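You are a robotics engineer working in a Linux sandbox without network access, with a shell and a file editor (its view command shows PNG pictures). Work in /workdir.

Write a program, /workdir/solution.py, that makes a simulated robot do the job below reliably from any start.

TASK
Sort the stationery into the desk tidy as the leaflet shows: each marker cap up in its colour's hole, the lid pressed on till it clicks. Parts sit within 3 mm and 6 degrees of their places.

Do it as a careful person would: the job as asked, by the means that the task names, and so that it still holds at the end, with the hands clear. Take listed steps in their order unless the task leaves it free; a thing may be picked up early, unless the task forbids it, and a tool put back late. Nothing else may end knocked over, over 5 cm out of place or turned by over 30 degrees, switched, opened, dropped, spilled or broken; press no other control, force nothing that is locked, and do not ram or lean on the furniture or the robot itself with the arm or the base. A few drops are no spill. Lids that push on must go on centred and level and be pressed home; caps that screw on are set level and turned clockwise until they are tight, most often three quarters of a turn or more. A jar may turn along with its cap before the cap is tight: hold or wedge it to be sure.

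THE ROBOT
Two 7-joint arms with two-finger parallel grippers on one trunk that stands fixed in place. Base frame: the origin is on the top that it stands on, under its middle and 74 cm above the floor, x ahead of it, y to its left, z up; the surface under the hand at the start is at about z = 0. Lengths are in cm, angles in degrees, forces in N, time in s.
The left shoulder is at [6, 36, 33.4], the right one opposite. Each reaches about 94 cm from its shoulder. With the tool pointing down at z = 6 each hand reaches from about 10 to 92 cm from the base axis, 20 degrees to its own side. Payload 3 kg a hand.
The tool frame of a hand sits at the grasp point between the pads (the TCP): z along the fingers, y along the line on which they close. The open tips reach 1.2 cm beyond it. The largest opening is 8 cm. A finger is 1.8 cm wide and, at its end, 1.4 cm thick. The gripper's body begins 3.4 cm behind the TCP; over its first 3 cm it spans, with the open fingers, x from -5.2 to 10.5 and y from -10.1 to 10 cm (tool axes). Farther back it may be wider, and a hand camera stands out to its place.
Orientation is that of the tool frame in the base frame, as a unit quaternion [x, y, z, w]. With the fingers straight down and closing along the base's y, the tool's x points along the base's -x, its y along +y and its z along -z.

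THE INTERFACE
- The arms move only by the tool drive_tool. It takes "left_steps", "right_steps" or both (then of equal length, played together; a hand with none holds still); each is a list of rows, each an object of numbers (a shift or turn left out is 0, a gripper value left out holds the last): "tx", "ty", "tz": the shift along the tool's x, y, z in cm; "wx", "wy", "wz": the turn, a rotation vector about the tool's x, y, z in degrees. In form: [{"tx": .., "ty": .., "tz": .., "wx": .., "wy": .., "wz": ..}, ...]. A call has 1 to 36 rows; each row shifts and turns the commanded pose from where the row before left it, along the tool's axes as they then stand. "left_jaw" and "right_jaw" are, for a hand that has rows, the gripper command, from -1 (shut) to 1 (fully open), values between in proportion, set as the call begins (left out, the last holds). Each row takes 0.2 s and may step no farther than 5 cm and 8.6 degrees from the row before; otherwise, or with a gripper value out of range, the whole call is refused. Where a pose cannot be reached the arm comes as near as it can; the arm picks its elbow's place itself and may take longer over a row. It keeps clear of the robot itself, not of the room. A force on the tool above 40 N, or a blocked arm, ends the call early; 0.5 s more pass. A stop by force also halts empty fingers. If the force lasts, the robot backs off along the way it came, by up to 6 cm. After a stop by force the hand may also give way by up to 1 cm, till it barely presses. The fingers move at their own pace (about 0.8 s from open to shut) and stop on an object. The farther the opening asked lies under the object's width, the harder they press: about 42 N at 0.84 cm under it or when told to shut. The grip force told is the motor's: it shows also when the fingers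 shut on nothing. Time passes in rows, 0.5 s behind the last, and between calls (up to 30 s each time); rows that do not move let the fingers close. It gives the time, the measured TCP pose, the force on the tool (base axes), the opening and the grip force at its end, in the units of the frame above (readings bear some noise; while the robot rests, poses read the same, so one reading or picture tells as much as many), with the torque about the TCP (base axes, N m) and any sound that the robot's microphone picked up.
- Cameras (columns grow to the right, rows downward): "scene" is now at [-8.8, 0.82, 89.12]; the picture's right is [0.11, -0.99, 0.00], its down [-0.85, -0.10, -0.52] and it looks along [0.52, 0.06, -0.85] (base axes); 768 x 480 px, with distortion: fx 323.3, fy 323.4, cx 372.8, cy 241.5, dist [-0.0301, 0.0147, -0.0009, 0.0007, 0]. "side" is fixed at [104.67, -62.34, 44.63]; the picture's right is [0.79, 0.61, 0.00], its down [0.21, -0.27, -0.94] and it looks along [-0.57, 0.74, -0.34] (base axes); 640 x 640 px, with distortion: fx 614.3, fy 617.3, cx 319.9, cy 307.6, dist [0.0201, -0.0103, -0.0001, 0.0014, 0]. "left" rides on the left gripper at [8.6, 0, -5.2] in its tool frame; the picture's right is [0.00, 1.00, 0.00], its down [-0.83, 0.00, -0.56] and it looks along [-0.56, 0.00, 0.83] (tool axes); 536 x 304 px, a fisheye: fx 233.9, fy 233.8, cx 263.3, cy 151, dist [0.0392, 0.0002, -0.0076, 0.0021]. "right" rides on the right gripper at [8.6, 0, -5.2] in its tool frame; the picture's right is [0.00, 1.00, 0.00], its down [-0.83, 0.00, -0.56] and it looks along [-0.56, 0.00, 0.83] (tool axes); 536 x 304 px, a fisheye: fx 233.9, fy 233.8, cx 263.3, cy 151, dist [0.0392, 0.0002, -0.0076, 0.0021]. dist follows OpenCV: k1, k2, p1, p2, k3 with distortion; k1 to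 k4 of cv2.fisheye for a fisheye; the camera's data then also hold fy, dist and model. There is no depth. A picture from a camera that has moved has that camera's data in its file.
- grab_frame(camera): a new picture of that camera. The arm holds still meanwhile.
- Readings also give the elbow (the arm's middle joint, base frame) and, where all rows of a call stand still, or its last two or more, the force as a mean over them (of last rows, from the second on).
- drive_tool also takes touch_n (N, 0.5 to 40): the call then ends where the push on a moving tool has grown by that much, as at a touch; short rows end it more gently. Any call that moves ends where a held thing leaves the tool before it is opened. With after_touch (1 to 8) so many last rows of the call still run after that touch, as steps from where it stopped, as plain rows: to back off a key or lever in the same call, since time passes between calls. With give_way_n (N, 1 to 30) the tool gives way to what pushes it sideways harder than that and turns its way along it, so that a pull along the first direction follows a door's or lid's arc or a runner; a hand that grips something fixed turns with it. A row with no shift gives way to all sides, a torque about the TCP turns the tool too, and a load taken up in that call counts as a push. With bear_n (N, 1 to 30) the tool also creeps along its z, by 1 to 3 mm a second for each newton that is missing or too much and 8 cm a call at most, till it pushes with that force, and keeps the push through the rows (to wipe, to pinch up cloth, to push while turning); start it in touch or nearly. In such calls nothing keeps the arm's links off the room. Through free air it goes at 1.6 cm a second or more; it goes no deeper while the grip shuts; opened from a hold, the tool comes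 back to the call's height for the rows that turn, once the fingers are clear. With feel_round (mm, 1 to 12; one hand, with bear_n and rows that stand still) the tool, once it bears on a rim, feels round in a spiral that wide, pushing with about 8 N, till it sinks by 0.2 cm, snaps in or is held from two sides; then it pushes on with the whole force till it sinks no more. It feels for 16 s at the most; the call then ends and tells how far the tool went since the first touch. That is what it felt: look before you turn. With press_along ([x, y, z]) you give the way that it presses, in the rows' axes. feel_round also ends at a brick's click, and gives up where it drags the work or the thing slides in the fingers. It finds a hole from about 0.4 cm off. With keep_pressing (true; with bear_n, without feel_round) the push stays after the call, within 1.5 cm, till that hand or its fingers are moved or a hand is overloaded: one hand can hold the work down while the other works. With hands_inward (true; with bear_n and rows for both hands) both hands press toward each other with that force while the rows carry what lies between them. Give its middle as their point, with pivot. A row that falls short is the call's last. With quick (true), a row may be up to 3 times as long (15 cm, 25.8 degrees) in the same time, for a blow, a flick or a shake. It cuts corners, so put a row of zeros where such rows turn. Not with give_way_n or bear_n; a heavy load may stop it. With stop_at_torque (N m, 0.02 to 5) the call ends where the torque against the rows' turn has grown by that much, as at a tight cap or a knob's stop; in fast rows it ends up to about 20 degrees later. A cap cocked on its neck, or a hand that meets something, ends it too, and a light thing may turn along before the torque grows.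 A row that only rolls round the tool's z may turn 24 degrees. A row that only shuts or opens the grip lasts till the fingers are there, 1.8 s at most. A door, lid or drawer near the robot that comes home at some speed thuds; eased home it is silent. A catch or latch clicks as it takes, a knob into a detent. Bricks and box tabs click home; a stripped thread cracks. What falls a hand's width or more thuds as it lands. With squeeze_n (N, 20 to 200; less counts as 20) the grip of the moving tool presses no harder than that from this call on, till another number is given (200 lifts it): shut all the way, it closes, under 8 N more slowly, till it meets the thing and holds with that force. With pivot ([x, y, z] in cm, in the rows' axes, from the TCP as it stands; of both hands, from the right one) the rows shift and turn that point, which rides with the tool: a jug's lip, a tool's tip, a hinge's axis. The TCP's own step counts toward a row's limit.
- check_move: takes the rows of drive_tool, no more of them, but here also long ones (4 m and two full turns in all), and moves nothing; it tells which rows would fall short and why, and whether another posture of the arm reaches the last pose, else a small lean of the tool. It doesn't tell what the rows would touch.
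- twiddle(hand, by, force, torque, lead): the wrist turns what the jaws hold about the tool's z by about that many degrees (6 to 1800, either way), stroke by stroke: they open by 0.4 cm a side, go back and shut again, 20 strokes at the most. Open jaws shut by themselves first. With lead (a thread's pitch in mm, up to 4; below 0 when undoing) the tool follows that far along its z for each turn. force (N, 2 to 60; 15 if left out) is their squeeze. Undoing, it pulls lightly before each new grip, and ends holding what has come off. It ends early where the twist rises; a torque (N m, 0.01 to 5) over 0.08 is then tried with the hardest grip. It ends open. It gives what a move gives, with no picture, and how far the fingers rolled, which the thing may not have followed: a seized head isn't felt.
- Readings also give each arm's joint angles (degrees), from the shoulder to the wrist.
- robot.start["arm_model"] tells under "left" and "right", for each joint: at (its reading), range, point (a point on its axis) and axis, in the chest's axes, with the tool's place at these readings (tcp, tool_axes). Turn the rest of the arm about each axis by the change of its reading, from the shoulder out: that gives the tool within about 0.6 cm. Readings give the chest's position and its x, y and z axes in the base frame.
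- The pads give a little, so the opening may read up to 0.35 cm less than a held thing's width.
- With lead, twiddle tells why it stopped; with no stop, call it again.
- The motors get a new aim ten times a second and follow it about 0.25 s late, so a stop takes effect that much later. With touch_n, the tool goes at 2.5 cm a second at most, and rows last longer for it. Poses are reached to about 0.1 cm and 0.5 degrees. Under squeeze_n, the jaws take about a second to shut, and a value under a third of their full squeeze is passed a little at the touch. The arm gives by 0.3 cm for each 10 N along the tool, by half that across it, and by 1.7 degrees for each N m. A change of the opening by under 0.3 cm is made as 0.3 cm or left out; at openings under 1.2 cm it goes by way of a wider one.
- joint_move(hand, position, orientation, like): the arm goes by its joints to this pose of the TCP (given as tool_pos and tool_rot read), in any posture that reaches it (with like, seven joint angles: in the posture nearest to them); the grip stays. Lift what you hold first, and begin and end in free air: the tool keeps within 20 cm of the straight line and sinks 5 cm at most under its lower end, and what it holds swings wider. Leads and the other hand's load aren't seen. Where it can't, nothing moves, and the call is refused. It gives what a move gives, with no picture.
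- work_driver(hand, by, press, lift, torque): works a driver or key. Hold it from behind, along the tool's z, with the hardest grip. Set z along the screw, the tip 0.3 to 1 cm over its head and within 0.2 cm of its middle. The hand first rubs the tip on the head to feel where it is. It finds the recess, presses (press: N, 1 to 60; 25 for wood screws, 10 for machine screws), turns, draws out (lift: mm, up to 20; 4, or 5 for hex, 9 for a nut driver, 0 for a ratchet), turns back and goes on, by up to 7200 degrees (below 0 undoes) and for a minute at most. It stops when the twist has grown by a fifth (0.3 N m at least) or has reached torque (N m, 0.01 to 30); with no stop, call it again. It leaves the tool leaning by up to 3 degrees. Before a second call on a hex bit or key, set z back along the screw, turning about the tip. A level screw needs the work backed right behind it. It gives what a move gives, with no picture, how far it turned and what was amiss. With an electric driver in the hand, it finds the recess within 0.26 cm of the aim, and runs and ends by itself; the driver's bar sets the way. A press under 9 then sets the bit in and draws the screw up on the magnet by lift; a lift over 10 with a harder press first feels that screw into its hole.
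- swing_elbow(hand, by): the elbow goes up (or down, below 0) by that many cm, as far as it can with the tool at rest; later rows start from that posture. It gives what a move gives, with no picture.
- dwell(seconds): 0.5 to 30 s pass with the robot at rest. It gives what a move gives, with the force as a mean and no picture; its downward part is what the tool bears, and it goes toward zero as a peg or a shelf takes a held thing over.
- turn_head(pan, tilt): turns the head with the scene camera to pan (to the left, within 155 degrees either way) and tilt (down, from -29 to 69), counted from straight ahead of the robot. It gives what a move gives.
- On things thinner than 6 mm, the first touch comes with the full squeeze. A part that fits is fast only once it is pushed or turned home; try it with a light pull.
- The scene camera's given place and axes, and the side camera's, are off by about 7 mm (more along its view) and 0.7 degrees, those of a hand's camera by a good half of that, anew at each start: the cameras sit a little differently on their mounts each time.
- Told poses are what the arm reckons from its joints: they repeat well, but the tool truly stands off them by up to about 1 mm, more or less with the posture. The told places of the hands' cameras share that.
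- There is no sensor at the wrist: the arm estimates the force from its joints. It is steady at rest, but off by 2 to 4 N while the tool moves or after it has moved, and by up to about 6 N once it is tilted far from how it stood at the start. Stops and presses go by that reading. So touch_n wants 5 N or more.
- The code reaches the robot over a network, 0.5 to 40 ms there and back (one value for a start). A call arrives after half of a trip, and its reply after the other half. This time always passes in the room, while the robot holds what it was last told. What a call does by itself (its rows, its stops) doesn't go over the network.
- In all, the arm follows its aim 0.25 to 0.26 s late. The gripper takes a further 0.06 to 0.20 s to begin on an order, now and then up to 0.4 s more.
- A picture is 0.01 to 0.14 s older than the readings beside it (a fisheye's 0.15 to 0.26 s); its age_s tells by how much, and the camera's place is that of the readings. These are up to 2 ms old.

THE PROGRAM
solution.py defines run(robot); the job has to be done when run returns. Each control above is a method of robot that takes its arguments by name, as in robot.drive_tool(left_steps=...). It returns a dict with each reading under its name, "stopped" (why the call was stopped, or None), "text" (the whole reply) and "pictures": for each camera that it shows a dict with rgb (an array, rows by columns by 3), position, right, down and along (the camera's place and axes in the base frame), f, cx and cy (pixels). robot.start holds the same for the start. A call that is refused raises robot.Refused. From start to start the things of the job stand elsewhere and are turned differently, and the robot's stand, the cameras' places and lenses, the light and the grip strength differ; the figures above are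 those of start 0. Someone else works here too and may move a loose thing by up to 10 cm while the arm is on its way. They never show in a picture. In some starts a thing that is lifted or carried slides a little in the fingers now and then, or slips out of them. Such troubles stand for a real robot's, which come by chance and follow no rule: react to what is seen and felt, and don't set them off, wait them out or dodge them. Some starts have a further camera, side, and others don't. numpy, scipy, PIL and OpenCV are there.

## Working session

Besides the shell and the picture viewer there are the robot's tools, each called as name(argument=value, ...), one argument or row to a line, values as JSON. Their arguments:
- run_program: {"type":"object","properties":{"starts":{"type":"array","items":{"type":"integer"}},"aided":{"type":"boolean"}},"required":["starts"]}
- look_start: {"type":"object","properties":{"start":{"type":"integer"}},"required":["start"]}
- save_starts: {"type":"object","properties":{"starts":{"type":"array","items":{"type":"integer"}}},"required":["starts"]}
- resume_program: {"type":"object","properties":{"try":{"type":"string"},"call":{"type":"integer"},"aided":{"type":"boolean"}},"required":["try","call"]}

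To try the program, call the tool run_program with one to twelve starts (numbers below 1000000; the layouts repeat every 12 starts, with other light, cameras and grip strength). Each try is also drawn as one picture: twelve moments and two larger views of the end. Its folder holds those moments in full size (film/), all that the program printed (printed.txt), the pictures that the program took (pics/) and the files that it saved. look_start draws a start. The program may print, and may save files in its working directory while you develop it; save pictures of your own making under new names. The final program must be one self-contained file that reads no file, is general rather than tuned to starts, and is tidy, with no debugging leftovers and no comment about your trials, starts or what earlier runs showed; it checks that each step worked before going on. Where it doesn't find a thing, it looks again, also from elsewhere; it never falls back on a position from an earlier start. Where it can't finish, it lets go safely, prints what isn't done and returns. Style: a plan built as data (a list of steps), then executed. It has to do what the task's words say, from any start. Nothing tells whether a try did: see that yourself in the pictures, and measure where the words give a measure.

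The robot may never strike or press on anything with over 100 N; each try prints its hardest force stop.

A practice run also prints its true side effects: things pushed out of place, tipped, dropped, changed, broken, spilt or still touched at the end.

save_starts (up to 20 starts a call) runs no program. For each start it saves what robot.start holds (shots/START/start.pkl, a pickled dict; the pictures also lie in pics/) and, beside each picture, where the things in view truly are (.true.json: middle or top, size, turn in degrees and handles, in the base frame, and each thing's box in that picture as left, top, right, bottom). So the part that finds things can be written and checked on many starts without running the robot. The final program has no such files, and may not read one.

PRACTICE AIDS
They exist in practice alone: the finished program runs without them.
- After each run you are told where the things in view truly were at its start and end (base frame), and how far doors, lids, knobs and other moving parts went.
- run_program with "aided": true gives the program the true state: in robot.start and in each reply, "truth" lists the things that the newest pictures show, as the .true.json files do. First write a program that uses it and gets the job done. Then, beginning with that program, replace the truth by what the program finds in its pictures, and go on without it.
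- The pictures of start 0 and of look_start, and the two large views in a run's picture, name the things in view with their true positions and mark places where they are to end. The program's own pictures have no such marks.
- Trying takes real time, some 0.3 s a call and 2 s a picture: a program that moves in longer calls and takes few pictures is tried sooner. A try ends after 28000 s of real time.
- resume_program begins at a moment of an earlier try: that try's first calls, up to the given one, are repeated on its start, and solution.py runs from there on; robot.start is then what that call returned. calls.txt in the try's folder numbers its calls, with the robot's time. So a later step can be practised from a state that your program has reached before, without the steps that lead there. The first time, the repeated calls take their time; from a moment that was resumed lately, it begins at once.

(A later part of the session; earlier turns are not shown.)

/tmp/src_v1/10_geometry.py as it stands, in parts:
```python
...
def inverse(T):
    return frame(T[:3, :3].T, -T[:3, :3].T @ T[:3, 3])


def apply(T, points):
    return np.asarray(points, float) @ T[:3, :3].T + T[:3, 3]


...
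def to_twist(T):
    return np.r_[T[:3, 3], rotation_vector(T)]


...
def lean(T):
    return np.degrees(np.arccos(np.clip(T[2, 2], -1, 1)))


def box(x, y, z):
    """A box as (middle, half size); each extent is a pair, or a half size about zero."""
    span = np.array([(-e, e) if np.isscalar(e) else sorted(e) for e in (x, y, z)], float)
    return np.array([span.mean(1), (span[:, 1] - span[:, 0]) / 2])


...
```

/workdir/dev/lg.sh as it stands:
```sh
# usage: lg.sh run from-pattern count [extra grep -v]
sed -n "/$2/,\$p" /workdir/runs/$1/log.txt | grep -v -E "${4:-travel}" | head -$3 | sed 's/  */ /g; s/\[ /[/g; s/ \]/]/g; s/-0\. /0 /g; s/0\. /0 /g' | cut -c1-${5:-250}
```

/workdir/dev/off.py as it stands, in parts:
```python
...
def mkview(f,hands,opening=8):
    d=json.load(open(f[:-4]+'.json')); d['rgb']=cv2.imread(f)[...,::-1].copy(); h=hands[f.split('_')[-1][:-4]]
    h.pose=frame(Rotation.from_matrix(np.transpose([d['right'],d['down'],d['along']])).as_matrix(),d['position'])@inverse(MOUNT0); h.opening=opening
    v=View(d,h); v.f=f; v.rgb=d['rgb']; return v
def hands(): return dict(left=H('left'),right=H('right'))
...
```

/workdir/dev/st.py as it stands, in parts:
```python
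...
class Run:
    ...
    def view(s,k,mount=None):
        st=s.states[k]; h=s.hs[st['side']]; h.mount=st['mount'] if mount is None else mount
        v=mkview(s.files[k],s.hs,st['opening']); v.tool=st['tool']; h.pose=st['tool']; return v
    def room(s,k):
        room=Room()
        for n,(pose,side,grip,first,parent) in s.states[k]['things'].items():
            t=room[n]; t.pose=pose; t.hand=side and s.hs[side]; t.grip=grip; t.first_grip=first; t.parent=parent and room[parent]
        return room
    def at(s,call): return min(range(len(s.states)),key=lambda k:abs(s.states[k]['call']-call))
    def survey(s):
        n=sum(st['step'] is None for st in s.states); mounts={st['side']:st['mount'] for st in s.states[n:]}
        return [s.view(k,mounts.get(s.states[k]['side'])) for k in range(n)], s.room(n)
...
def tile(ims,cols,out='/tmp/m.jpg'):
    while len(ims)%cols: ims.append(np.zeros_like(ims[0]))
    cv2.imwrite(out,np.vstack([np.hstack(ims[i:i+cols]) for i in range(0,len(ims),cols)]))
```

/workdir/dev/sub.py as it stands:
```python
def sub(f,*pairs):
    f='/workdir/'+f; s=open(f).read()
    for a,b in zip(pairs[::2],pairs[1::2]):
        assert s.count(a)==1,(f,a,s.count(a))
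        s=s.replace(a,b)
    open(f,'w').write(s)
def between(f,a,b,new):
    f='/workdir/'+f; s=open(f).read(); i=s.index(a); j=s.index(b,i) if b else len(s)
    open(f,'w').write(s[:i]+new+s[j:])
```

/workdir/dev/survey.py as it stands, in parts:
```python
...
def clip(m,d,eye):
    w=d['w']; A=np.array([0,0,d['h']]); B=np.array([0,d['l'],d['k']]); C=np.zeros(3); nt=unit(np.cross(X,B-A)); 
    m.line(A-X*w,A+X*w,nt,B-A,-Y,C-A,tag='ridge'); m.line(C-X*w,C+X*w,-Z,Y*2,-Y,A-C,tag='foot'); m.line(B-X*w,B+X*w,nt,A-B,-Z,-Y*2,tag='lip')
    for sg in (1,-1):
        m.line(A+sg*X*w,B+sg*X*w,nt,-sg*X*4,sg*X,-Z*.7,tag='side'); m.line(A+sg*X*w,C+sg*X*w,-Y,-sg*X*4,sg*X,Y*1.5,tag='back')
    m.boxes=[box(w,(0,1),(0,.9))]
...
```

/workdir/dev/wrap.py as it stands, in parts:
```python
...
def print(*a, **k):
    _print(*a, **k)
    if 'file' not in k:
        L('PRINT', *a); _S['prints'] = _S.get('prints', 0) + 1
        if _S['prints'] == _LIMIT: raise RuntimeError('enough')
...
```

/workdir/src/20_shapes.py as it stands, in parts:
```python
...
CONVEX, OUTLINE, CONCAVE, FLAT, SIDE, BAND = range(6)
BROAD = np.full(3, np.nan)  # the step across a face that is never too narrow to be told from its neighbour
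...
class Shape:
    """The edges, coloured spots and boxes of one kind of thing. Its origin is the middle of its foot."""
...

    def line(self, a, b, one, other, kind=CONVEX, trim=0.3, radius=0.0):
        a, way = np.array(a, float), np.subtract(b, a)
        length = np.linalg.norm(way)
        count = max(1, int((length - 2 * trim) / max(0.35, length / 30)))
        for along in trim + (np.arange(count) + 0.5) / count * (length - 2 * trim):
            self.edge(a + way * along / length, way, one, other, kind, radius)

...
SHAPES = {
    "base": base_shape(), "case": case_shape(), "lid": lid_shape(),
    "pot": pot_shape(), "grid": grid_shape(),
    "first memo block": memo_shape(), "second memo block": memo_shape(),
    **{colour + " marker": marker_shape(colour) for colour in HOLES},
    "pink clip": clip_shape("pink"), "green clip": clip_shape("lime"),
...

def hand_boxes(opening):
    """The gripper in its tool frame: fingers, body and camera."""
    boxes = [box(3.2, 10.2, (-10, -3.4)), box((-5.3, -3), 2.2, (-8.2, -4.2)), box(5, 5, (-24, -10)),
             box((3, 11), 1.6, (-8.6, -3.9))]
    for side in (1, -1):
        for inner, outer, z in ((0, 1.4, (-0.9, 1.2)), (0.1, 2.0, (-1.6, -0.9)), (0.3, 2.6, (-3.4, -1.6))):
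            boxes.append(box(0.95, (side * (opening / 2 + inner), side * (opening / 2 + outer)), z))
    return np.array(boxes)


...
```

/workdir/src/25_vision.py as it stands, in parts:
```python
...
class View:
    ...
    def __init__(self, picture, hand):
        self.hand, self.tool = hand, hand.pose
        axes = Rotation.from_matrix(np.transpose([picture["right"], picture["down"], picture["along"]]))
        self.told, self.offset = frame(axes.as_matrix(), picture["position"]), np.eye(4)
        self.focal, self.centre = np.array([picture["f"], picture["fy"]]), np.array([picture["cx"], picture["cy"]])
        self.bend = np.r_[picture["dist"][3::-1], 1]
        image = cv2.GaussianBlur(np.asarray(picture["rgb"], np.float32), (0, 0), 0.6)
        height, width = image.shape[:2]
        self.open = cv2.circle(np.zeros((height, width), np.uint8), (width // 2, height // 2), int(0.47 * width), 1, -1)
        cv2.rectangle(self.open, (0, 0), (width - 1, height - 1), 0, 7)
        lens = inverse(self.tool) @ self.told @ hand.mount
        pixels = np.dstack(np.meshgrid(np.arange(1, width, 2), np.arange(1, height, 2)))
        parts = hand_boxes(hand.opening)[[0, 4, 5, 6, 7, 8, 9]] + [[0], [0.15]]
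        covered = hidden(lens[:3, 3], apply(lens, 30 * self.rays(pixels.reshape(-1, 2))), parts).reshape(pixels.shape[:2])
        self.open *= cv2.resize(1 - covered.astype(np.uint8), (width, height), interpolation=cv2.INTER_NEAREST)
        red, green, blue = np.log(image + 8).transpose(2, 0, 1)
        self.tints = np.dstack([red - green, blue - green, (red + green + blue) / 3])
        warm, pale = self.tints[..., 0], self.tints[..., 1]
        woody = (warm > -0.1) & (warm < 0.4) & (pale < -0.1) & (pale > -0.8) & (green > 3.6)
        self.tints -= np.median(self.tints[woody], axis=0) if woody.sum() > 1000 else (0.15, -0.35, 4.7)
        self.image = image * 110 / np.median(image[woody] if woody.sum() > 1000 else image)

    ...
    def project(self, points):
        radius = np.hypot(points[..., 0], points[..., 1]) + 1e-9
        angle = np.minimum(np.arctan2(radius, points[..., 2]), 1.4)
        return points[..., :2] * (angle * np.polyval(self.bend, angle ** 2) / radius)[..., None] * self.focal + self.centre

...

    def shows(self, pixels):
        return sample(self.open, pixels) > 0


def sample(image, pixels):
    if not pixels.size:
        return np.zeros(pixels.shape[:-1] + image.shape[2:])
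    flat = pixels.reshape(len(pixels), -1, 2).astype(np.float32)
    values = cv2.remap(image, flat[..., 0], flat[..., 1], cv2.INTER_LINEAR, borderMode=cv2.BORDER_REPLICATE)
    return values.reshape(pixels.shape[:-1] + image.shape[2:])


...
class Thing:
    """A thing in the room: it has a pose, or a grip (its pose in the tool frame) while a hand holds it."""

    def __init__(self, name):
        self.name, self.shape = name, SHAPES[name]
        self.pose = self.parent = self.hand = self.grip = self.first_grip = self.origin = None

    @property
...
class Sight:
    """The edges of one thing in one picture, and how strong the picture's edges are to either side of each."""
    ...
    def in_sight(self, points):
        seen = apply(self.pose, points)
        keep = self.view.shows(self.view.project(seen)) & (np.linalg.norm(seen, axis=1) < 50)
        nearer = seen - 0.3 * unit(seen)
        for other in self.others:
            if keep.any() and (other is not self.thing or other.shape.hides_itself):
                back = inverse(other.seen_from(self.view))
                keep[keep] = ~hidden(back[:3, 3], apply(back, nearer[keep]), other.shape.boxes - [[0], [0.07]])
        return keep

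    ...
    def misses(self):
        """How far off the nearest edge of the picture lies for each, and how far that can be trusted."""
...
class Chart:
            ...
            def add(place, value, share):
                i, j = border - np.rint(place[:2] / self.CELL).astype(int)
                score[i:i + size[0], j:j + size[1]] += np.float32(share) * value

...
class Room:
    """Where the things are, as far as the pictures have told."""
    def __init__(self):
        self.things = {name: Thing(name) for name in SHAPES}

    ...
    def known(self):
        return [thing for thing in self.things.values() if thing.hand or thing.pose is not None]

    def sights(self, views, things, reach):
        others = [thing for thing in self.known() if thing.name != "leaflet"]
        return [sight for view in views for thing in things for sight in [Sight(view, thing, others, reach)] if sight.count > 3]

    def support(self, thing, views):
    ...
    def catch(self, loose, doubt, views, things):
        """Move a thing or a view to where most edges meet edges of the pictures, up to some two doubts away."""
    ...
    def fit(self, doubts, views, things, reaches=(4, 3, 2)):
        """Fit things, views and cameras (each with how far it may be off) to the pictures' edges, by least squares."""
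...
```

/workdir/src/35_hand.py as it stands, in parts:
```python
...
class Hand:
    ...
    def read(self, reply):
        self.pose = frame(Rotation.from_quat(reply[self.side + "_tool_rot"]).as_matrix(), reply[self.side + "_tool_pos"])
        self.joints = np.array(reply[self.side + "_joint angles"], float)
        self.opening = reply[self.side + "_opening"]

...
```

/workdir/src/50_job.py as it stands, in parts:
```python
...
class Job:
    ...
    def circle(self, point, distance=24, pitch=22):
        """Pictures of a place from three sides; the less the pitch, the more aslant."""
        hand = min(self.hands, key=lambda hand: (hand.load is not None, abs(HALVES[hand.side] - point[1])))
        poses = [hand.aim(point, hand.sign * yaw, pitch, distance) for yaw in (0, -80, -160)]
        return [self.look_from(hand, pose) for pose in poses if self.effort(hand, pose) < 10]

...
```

View /tmp/m.jpg

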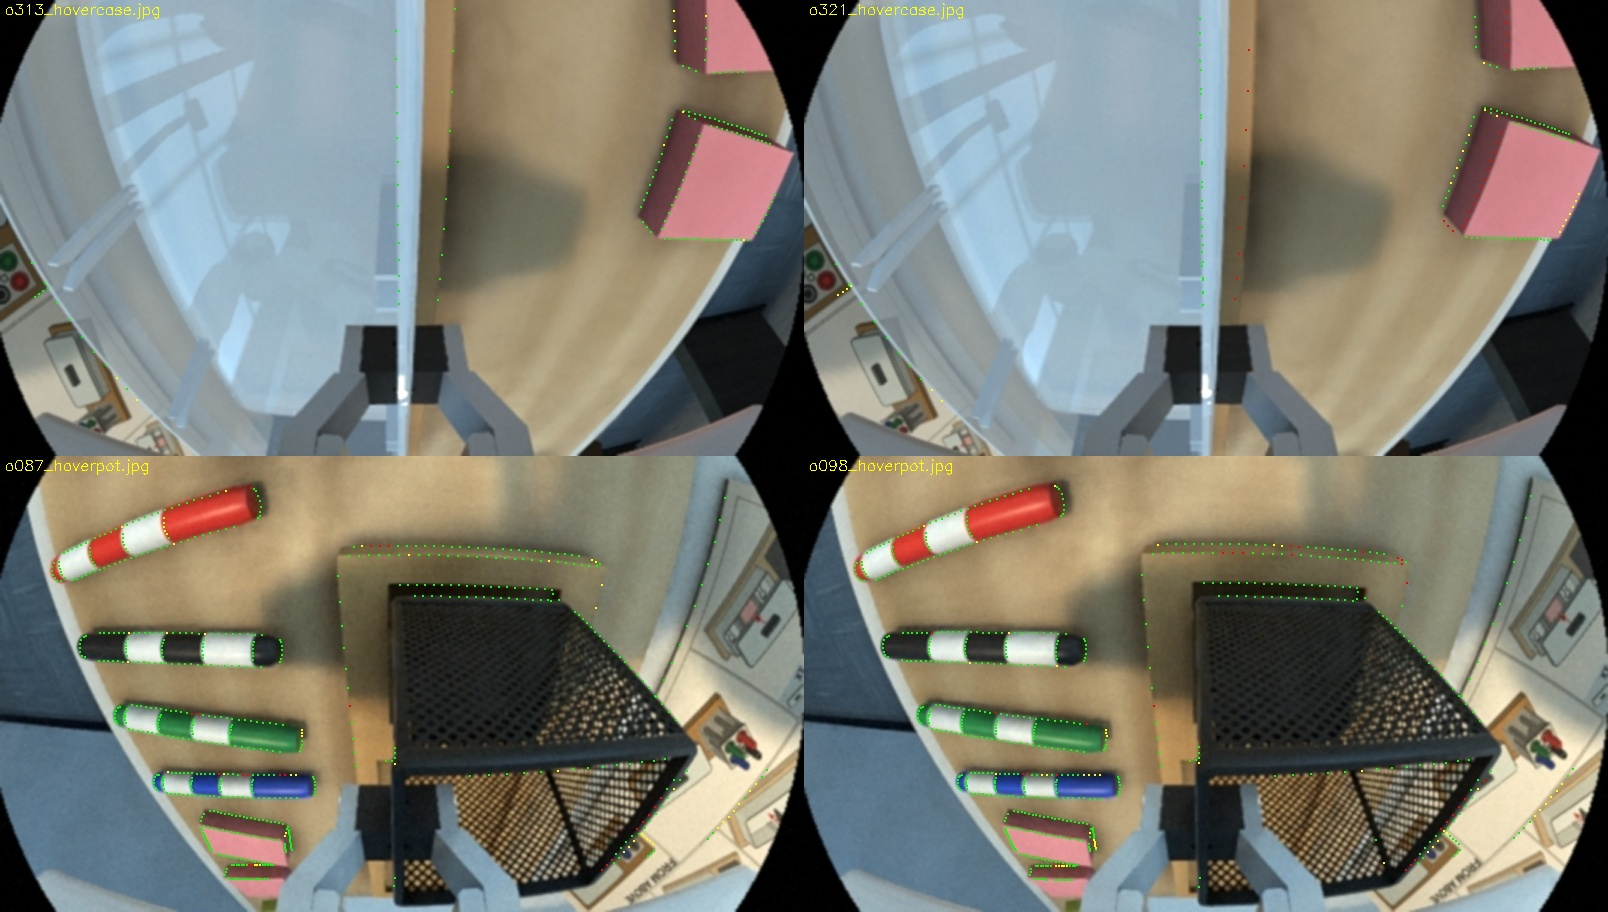

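```bash
cd /workdir && cat > dev/t14.py <<'EOF'
exec(open('/workdir/dev/st.py').read())
r=Run('015_start139')
for st in r.states[14:45]:
    print(st['call'],st['step'],[(t['name'][:5],t['centre'],t['tilt']) for t in st['truth'] if 'flip' in t['name'] and t['centre'][2]>5 and t['centre'][2]<10])
for n in ('015_start137','015_start141'):
    r=Run(n); k=r.at(325); room=r.room(k); B=inverse(room['base'].pose)
    print(n,[(t.name,(B@t.pose)[:3,3].round(2),round(lean(t.pose),1)) for t in room.known() if t.parent])
EOF
python3 dev/t14.py | cut -c1-330 | head -28; python3 dev/t14.py | tail -2;  bash dev/lg.sh 015_start138 "== first div" 40 "travel|line_up" 150 | head -22; bash dev/lg.sh 015_start138 "== first div" 40 "travel|stop|lower" 220 | grep line_up | head -8
```

```text
71 pot []
85 pot []
89 pot []
99 pot []
104 grid []
109 grid []
123 grid []
128 grid []
137 grid []
142 green marker []
152 green marker []
154 green marker []
165 green marker [('green', [45.4, 25.7, 9.1], 0)]
170 blue marker [('green', [45.4, 25.7, 9.1], 0)]
185 blue marker [('green', [45.4, 25.7, 9.1], 0)]
191 blue marker [('green', [45.4, 25.7, 9.1], 0)]
202 blue marker [('green', [45.4, 25.7, 9.1], 0), ('blue ', [48.8, 24.8, 9.1], 0)]
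207 red marker [('green', [45.4, 25.7, 9.1], 0), ('blue ', [48.8, 24.8, 9.1], 0)]
218 red marker [('green', [45.4, 25.7, 9.1], 0), ('blue ', [48.8, 24.8, 9.1], 0)]
224 red marker [('green', [45.4, 25.7, 9.1], 0), ('blue ', [48.8, 24.8, 9.1], 0)]
230 red marker [('green', [45.0, 24.1, 9.3], 18), ('blue ', [48.5, 23.2, 9.3], 13)]
240 red marker [('red f', [46.2, 28.9, 9.1], 0), ('green', [45.3, 25.5, 9.1], 6), ('blue ', [48.9, 24.7, 9.1], 0)]
246 black marker [('red f', [46.2, 28.9, 9.1], 0), ('green', [45.3, 25.5, 9.1], 6), ('blue ', [48.9, 24.7, 9.1], 0)]
256 black marker [('red f', [46.2, 28.8, 9.1], 0), ('green', [45.3, 25.5, 9.1], 6), ('blue ', [48.9, 24.7, 9.1], 0)]
259 black marker [('red f', [46.2, 28.8, 9.1], 0), ('green', [45.3, 25.5, 9.1], 6), ('blue ', [48.9, 24.7, 9.1], 0)]
266 black marker [('red f', [46.2, 28.8, 9.1], 0), ('black', [49.6, 28.0, 9.1], 0), ('green', [45.3, 25.5, 9.1], 6), ('blue ', [48.8, 24.7, 9.1], 0)]
270 black marker [('red f', [46.2, 28.8, 9.1], 0), ('black', [49.6, 28.0, 9.1], 0), ('green', [45.3, 25.5, 9.1], 6), ('blue ', [48.8, 24.7, 9.1], 0)]
274 black marker [('red f', [46.2, 28.8, 9.1], 0), ('black', [49.6, 28.0, 9.1], 0), ('green', [45.3, 25.5, 9.1], 6), ('blue ', [48.8, 24.7, 9.1], 0)]
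015_start137 [('case', array([ 5.03, -0.03,  1.  ]), np.float64(0.0)), ('pot', array([-11.7 ,   0.04,   1.  ]), np.float64(0.1)), ('grid', array([-11.68,  -0.06,   7.81]), np.float64(0.1)), ('black marker', array([-13.42,   1.69,   1.41]), np.float64(0.1)), ('blue marker', array([-9.99,  1.81,  1.41]), np.float64(0.1)), ('red marker', array([-13.45,  -1.93,   1.41]), np.float64(0.1)), ('green marker', array([-9.94, -1.85,  1.41]), np.float64(0.1))]
015_start141 [('case', array([4.94, 0.04, 1.01]), np.float64(0.0)), ('pot', array([-11.74,   0.02,   1.  ]), np.float64(0.0)), ('grid', array([-11.75,  -0.04,   7.8 ]), np.float64(0.0)), ('black marker', array([-13.48,   1.72,   1.41]), np.float64(0.1)), ('blue marker', array([-9.97,  1.85,  1.4 ]), np.float64(0.0)), ('red marker', array([-13.51,  -1.8 ,   1.41]), np.float64(0.0)), ('green marker', array([-9.94, -1.81,  1.41]), np.float64(0.0))]
 651 951.6 ===== first divider
 651 951.6 choose first divider right 1 [11. 17. 1. 149. -1. 13. 13.]
 659 966.9 search first divider True [47.75 -26.75 1.41] y89.7 l0.0 [(1.5, 0.82), (1.13, 0.62), (1.33, 0.82), (0.91, 0.42)] TRUE d[-0.25 -0.05 -0.04] 
 659 966.9 approach [47.75 -26.75 1.41] y89.7 l0.0 [0.01 0 0.05 0.06 -0.06 0.] TRUE d[-0.25 -0.05 -0.04] dy-0.3 tilt0
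 664 975.7 jaws 0 0.18 [47.76 -26.82 4.94]
 682 1003.8 stop touch [] [46.53, 13.29, 10.04] [-0.6, 0.3, -0.1] 0.18 
 682 1003.8 lower False height 2.30 [-0.01 -0.03 4.17]
 690 1012.5 stop touch [] [46.34, 13.39, 10.01] [1.5, 1.4, 0.4] 0.18 
 690 1012.5 lower False height 2.30 [-0.02 0.08 4.14]
 698 1021.3 stop touch [] [46.49, 13.31, 9.97] [0.5, 0.4, 0.7] 0.18 
 698 1021.3 lower False height 2.30 [0.01 0.01 4.1]
 709 1032.7 stop touch [] [46.21, 13.27, 9.98] [1.5, 0.3, 0.7] 0.18 
 709 1032.7 lower False height 2.30 [0.02 0 4.13]
 719 1043.0 stop touch [] [46.47, 13.11, 9.98] [1.2, 1.1, -0.5] 0.18 
 719 1043.0 lower False height 2.30 [0.02 0.01 4.14]
 733 1057.6 stop touch [] [46.42, 13.49, 9.97] [0.9, 1.1, 1.6] 0.18 
 733 1057.6 lower False height 2.30 [0.01 0 4.12]
 743 1068.0 stop touch [] [46.55, 13.33, 9.96] [1.3, -0.1, 0.3] 0.18 
 743 1068.0 lower False height 2.30 [-0.05 0.04 4.09]
 755 1080.4 stop touch [] [45.89, 13.31, 9.95] [0.6, 0.3, -0.1] 0.18 
 755 1080.4 lower False height 2.30 [-0.07 0.02 4.13]
 756 1081.5 PRINT first divider: the first divider doesn't go in
 670 989.7 line_up grip [0.05 0.06 -0.05 0.28 -0.03 0.21] [0.92 0.93 24.] TRUE d[0.25 -0.05 0.11] dy-0.0 tilt0 | parent [0.91 0.97 90.] TRUE d[-0.02 -0.14 -0.04] dy-0.6 tilt0 off [0.15 -0.31 0.17 -0.35 -0.28 -0.32]
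 676 996.1 line_up grip [-0.05 0.07 -0.02 0.09 0.01 0.21] [0.91 0.92 23.] TRUE d[0.2 -0.01 -0.] dy-0.6 tilt1 | parent [0.88 0.97 68.] TRUE d[-0.05 -0.12 -0.04] dy-0.3 tilt0 off [0.16 -0.18 0.09 -0.31 -0.13 -0.06]
 684 1004.9 line_up grip [0.05 0.05 -0.02 0.08 0.01 0.17] [0.92 0.92 24.] TRUE d[0.31 -0.05 0.09] dy-0.5 tilt0 | parent [0.97 0.97 80.] TRUE d[-0.1 -0.11 -0.04] dy-0.3 tilt0 off [0.15 -0.2 0.08 -0.28 -0.11 -0.05]
 692 1013.6 line_up grip [0.09 0.03 -0.01 -0.04 -0.01 0.17] [0.92 0.92 24.] TRUE d[0.36 -0.07 0.03] dy0.1 tilt0 | parent [0.96 0.97 82.] TRUE d[-0.12 -0.09 -0.04] dy-0.3 tilt0 off [0.14 -0.21 0.05 -0.28 -0.09 -0.05]
 700 1022.4 line_up grip [0.1 0.06 -0.03 0.01 -0.02 0.19] [0.92 0.92 24.] TRUE d[0.38 -0.07 0.04] dy-0.5 tilt0 | parent [0.97 0.97 82.] TRUE d[-0.12 -0.08 -0.04] dy-0.3 tilt0 off [0.09 -0.19 0.08 -0.3 -0.05 -0.13]
 703 1025.0 line_up grip [0.01 0.05 -0.02 0.12 -0.01 0.2] [0.92 0.92 24.] TRUE d[0.25 -0.08 0.02] dy-0.5 tilt0 | parent [0.98 0.98 82.] TRUE d[-0.11 -0.08 -0.04] dy-0.4 tilt0 off [0.06 -0.17 0.06 -0.25 -0.01 -0.09]
 711 1033.8 line_up grip [-0.11 0.06 -0.03 -0.06 -0.01 0.18] [0.91 0.92 22.] TRUE d[0.16 -0.05 0.04] dy-0.5 tilt1 | parent [0.95 0.98 82.] TRUE d[-0.12 -0.08 -0.04] dy-0.5 tilt0 off [0.08 -0.1 0.06 -0.04 -0.07 0.02]
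 713 1035.3 line_up grip [-0.05 0.04 -0.03 -0.01 0.02 0.16] [0.92 0.92 24.] TRUE d[0.18 -0.05 0.01] dy-0.5 tilt1 | parent [0.98 0.97 81.] TRUE d[-0.12 -0.07 -0.04] dy-0.3 tilt0 off [0.1 -0.18 0.07 -0.3 -0.03 -0.08]
```

```bash
cd /workdir && cat > solution.py <<'EOF'
import numpy as np
def run(robot):
    s=robot.start
    side='left' if s['left_opening']<1 else 'right'
    def show(tag,r): print(tag,r['time'],r[side+'_tool_pos'],r[side+'_wrist_force'],r[side+'_opening'],r.get('stopped'),[l for l in r['text'].split('\n') if not l.startswith(('left_','right_','time','chest','head '))][:4])
    show('start',s)
    r=robot.drive_tool(**{side+'_steps':[{'tx':0}]*3},bear_n=8,feel_round=5); show('feel',r)
    r=robot.drive_tool(**{side+'_steps':[{'tx':0}]*3}); show('rest',r)
    r=robot.grab_frame(camera=side)
    print([(t['name'],t['centre'],t['yaw'],t['tilt']) for t in r['truth'] if t['name'] in('bamboo base','mesh pot','frosted case','divider')])
EOF
sed -n '86,90p' runs/015_start147/calls.txt | cut -c1-150
```

```text
86 152.1 s drive_tool
87 152.1 s grab_frame
88 154.2 s drive_tool
89 155.3 s drive_tool
90 155.4 s grab_frame
```

resume_program(
  try="015_start147",
  call=88,
  aided=true,
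)

```text
start 147: the program ran to its end; ended at 173 s after 3 calls; force stops 0; side effects: tidy pot is still touched; picture: runs/016_start147/film.png
truly, at the start (base frame, cm): bamboo base middle [46.5, 11.8, 1.8], turned 90.0 degrees; mesh pot middle [34.9, -19.2, 5.4], turned 107.0 degrees; marker grid middle [54.5, -13.7, 3.1], turned 170.0 degrees; red flipchart marker middle [62.8, -6.9, 1.7], turned 96.0 degrees; black flipchart marker middle [62.7, -0.6, 1.7], turned -94.0 degrees; green flipchart marker middle [62.6, 5.1, 1.7], turned 83.0 degrees; blue flipchart marker middle [62.6, 10.9, 1.7], turned 94.0 degrees; frosted case middle [46.0, 36.8, 3.2], turned -178.0 degrees; divider middle [48.0, -26.7, 3.4], turned 90.0 degrees; memo block middle [63.5, 18.8, 1.8], turned 81.0 degrees; divider middle [48.0, -22.7, 3.4], turned 90.0 degrees; memo block middle [64.5, 28.3, 1.8], turned 104.0 degrees; big pink clip middle [65.0, -16.2, 1.4], turned 160.0 degrees; big green clip middle [64.5, 39.9, 1.4], turned 25.0 degrees; frosted lid middle [46.0, 50.0, 2.3], turned -180.0 degrees; slotted block middle [48.0, -24.7, 1.7], turned 90.0 degrees
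truly, at the end (base frame, cm): bamboo base middle [46.1, 11.7, 1.8], turned 89.0 degrees; mesh pot middle [45.9, -0.3, 6.5], turned 89.0 degrees; marker grid middle [54.5, -13.7, 3.1], turned 170.0 degrees; red flipchart marker middle [62.8, -6.9, 1.8], turned 96.0 degrees; black flipchart marker middle [62.7, -0.6, 1.7], turned -94.0 degrees; green flipchart marker middle [62.6, 5.1, 1.7], turned 83.0 degrees; blue flipchart marker middle [62.6, 10.9, 1.8], turned 94.0 degrees; frosted case middle [46.0, 36.8, 3.2], turned -178.0 degrees; divider middle [48.0, -26.7, 3.4], turned 90.0 degrees; memo block middle [63.5, 18.8, 1.8], turned 81.0 degrees; divider middle [48.0, -22.7, 3.4], turned 90.0 degrees; memo block middle [64.5, 28.3, 1.8], turned 104.0 degrees; big pink clip middle [65.0, -16.2, 1.4], turned 160.0 degrees; big green clip middle [64.5, 39.9, 1.4], turned 25.0 degrees; frosted lid middle [46.0, 50.0, 2.3], turned -180.0 degrees; stationery board middle [52.5, 12.8, 0.5], turned 90.0 degrees
start 154.2 [50.14, 0.08, 10.54] [0.2, -0.5, -1.5] 0.3 stopped in row 7 (right hand): the force on the tool changed by as much as was asked; the commanded pose now lies on the row's line, as far along as the tool got ["right joints allow a turn about the tool's z of: [210.0, -200.0]", "stopped in row 7 (right hand): the force on the tool changed by as much as was asked; the commanded pose now lies on the row's line, as far along as the tool got"]
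feel 171.5 [49.57, -0.41, 9.85] [3.6, 4.9, 6.4] 0.3 None ["right joints allow a turn about the tool's z of: [210.0, -200.0]", 'the right tool went since the first touch: [-0.62, -0.51, -0.1]']
rest 172.7 [49.56, -0.41, 9.85] [3.4, 4.9, 6.5] 0.3 None ["right joints allow a turn about the tool's z of: [210.0, -200.0]"]
[('bamboo base', [46.1, 11.7, 1.8], 89.0, 0), ('mesh pot', [45.9, -0.3, 6.5], 89.0, 2), ('frosted case', [46.0, 36.8, 3.2], -178.0, 0), ('divider', [48.0, -26.7, 3.4], 90.0, 0), ('divider', [48.0, -22.7, 3.4], 90.0, 0)]
```

```bash
cd /workdir && cat > dev/t15.py <<'EOF'
exec(open('/workdir/dev/st.py').read())
ims=[]
for n,k in (('015_start138',1),('015_start147',8)):
    r=Run(n); views,room=r.survey(); v=views[k]; S=7
    lens=inverse(v.told@v.hand.mount)@v.tool
    for x0 in (125,295):
        im=cv2.resize(v.rgb[195:304,x0:x0+115,::-1],None,fx=S,fy=S,interpolation=cv2.INTER_CUBIC); im=np.clip(im*1.3,0,255).astype(np.uint8)
        for s in (1,-1):
          for p in [(.9,4,1.2),(.9,5.4,1.2),(.9,4,-.9),(-.9,4,-.9),(.9,4.8,1.2),(.9,4.8,-.9),(-.9,4,1.2)]:
            q=(v.project(apply(lens,[np.multiply(p,(1,s,1))]))[0]-(x0,195)+.5)*S-.5; cv2.circle(im,tuple(q.round().astype(int).tolist()),3,(0,0,255),-1)
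        ims.append(im)
    print(v.hand.side,v.hand.opening)
tile(ims,2)
EOF
python3 dev/t15.py
```

```text
Traceback (most recent call last):
  File "/workdir/dev/t15.py", line 4, in <module>
    r=Run(n); views,room=r.survey(); v=views[k]; S=7
                                       ~~~~~^^^
IndexError: list index out of range
```

View /tmp/m.jpg

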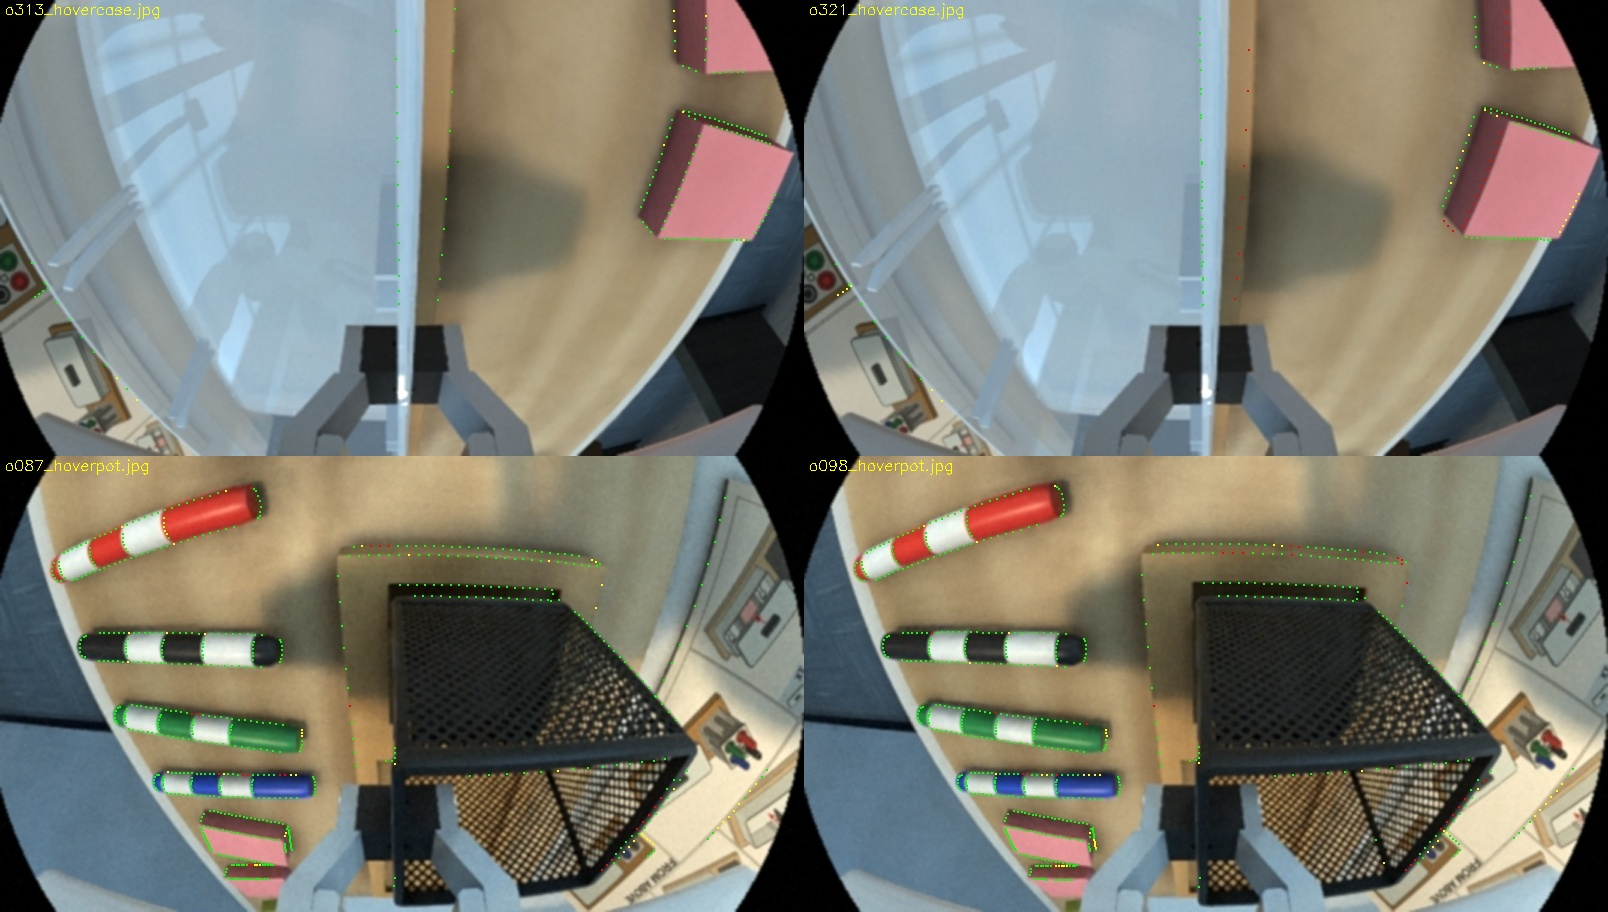

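```bash
cd /workdir && sed -i "s/n=sum(st\['step'\] is None for st in s.states)/n=sum(st['things']['base'][0] is None for st in s.states)/" dev/st.py && python3 dev/t15.py
```

```text
left 7.99
right 8.0
```

View /tmp/m.jpg

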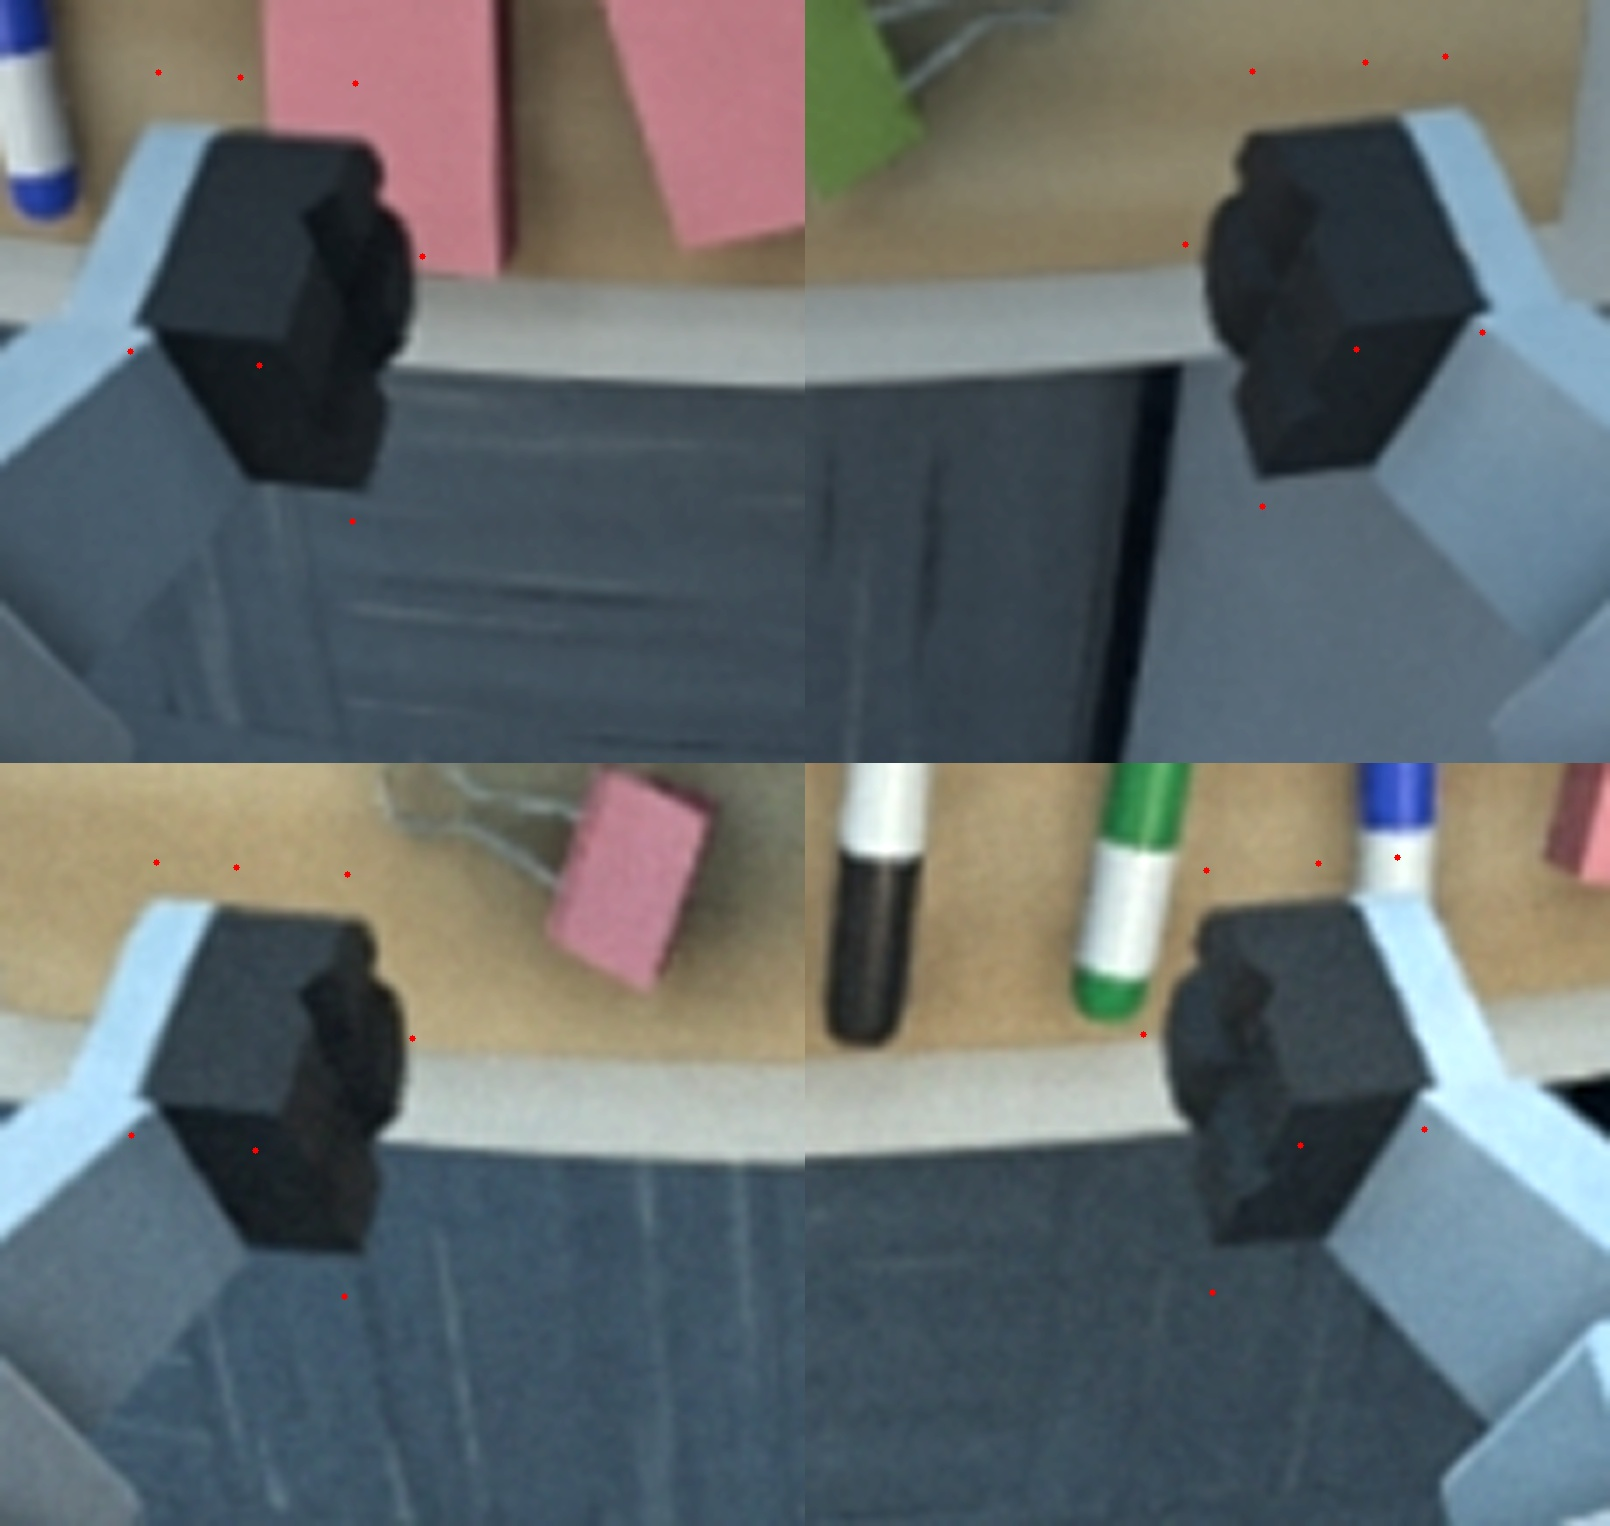

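```bash
cd /workdir && python3 - <<'EOF'
exec(open('dev/sub.py').read())
sub('src/20_shapes.py','''def hand_boxes(opening):''','''def fingers_shape():
    """The edges of the pads that a hand's own camera sees while its fingers stand wide open."""
    shape = Shape(1, [box(0.9, 5.4, 0.9)])
    for side, (a, b) in itertools.product((1, -1), PADS):
        shape.line(np.multiply(a, (1, side, 1)), np.multiply(b, (1, side, 1)), (X, BROAD), (X, BROAD), FLAT, 0.0, step=0.2)
    return shape


PADS = [((0.85, 4.15, 0.8), (0.85, 4.85, 0.8)), ((0.85, 4.93, 0.65), (0.85, 4.93, -0.55)),
        ((0.6, 4.88, -0.75), (-0.7, 4.88, -0.75)), ((-0.85, 4.15, -0.75), (-0.85, 4.75, -0.75))]
FINGERS = fingers_shape()


def hand_boxes(opening):''',
'kind=CONVEX, trim=0.3, radius=0.0):','kind=CONVEX, trim=0.3, radius=0.0, step=0.35):',
'max(0.35, length / 30)','max(step, length / 30)')
sub('src/25_vision.py',
'''        self.open = cv2.circle(np.zeros((height, width), np.uint8), (width // 2, height // 2), int(0.47 * width), 1, -1)
        cv2.rectangle(self.open, (0, 0), (width - 1, height - 1), 0, 7)
''','''        self.field = cv2.circle(np.zeros((height, width), np.uint8), (width // 2, height // 2), int(0.47 * width), 1, -1)
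        cv2.rectangle(self.field, (0, 0), (width - 1, height - 1), 0, 7)
''',
'self.open *= cv2.resize(','self.open = self.field * cv2.resize(',
'''    def shows(self, pixels):
        return sample(self.open, pixels) > 0
''','''    def shows(self, pixels, shape=None):
        return sample(self.field if shape is FINGERS else self.open, pixels) > 0
''',
'self.view.shows(self.view.project(seen))','self.view.shows(self.view.project(seen), self.thing.shape)',
'''    def __init__(self, name):
        self.name, self.shape = name, SHAPES[name]
        self.pose = self.parent = self.hand = self.grip = self.first_grip = self.origin = None
''','''    def __init__(self, name, shape, hand=None, grip=None):
        self.name, self.shape, self.hand, self.grip = name, shape, hand, grip
        self.pose = self.parent = self.first_grip = self.origin = None
''',
'{name: Thing(name) for name in SHAPES}','{name: Thing(name, shape) for name, shape in SHAPES.items()}',
'''        return [sight for view in views for thing in things for sight in [Sight(view, thing, others, reach)] if sight.count > 3]
''','''        sights = [Sight(view, thing, others, reach) for view in views for thing in things if thing.hand in (None, view.hand)]
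        return [sight for sight in sights if sight.count > 3]
''')
EOF
cat > dev/t16.py <<'EOF'
exec(open('/workdir/dev/st.py').read())
# A: TCP displacement that the finger edges ask for, under the survey's mounts; B: per-edge residuals after a free fit
def fing(h): return Thing('fingers',FINGERS,h,np.eye(4))
T=np.r_[.3,.3,.3,1e-4,1e-4,1e-4]
def solve(views,h):
    room=Room(); f=fing(h); room.catch(f,T,views,[f]); room.fit({f:np.r_[.5,.5,.5,np.radians([.3,.3,.3])]},views,[f],(4,3,2,2))
    ss=room.sights(views,[f],2); m=np.array([s.misses() for s in ss]); 
    return to_twist(f.grip)*[1,1,1,57,57,57],(m[:,0]*m[:,1]).sum(0)/(m[:,1].sum(0)+1e-6),m[:,1].mean(0),ss[0]
A=[];R=[];W=[]
for n in sorted(glob.glob('/workdir/runs/01[45]_*')):
    r=Run(os.path.basename(n)); views,room=r.survey()
    for side,h in r.hs.items():
        t,res,w,s=solve([v for v in views if v.hand is h],h); A.append(t); R.append(res); W.append(w); print(n[-3:],side,t)
print('survey mean',np.mean(A,0),'sd',np.std(A,0)); print(np.mean(R,0).reshape(2,-1)); print(np.std(R,0).reshape(2,-1)); print(np.mean(W,0).reshape(2,-1))
B=[];seen=set()
for f in glob.glob('/workdir/runs/*/pics/000_[lr]*.png')+glob.glob('/workdir/shots/*/pics/*_[lr]*t.png'):
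    key=(f.split('/')[3].split('start')[-1],f[-8:])
    if key in seen or '016_' in f: continue
    seen.add(key); hs=hands(); v=mkview(f,hs); t=solve([v],v.hand)[0]; B.append(t)
B=np.array(B); print('nominal',len(B),'mean',B.mean(0),'median',np.median(B,0),'sd',B.std(0))
EOF
python3 dev/t16.py
```

```text
135 left [ 0.03 -0.05  0.16 -0.11  0.01  0.03]
135 right [ 0.05  0.03  0.14  0.06 -0.07 -0.09]
136 left [ 0.07  0.07  0.19  0.09 -0.01  0.12]
136 right [ 0.02  0.05  0.15  0.05 -0.01 -0.06]
137 left [ 0.03  0.02  0.14 -0.11  0.04 -0.01]
137 right [ 0.02  0.01  0.14 -0.07 -0.02  0.07]
138 left [-0.06  0.04  0.11 -0.14  0.    0.06]
138 right [ 0.02 -0.    0.15 -0.14  0.04  0.04]
139 left [ 0.08  0.    0.21 -0.15 -0.01 -0.06]
139 right [ 0.43 -0.17  0.19  0.16 -0.02  0.02]
140 left [-0.04  0.04  0.13 -0.16 -0.05 -0.04]
140 right [ 0.01 -0.    0.11 -0.19  0.01  0.15]
141 left [ 0.1   0.03  0.18 -0.03  0.02 -0.01]
141 right [-0.    0.02  0.15  0.12  0.03 -0.1 ]
147 left [ 0.02  0.04  0.18  0.14 -0.01 -0.04]
147 right [ 0.    0.05  0.16  0.1   0.03 -0.04]
survey mean [ 0.05  0.01  0.15 -0.02 -0.    0.  ] sd [0.11 0.05 0.03 0.12 0.03 0.07]
[[ 0.34  0.34  0.28 -0.26 -0.29 -0.34 -0.35 -0.38 -0.39  0.27  0.28  0.29  0.3   0.25  0.27  0.23  0.3 ]
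 [-0.46 -0.41 -0.41  0.31  0.4   0.41  0.43  0.45  0.48 -0.38 -0.37 -0.37 -0.35 -0.34 -0.34 -0.36 -0.44]]
[[0.25 0.13 0.23 0.33 0.41 0.42 0.39 0.4  0.38 0.24 0.25 0.25 0.24 0.29 0.3  0.21 0.2 ]
 [0.21 0.22 0.19 0.19 0.21 0.19 0.21 0.2  0.2  0.27 0.26 0.25 0.31 0.3  0.3  0.2  0.2 ]]
[[0.86 0.9  0.85 0.83 0.82 0.82 0.79 0.78 0.77 0.93 0.94 0.94 0.93 0.95 0.95 0.87 0.87]
 [0.83 0.85 0.85 0.88 0.84 0.82 0.81 0.8  0.81 0.89 0.89 0.88 0.89 0.9  0.87 0.89 0.88]]
nominal 86 mean [ 0.08 -0.01  0.17 -0.02 -0.01  0.01] median [ 0.08 -0.03  0.16 -0.02 -0.01  0.02] sd [0.32 0.25 0.37 0.1  0.01 0.06]
```

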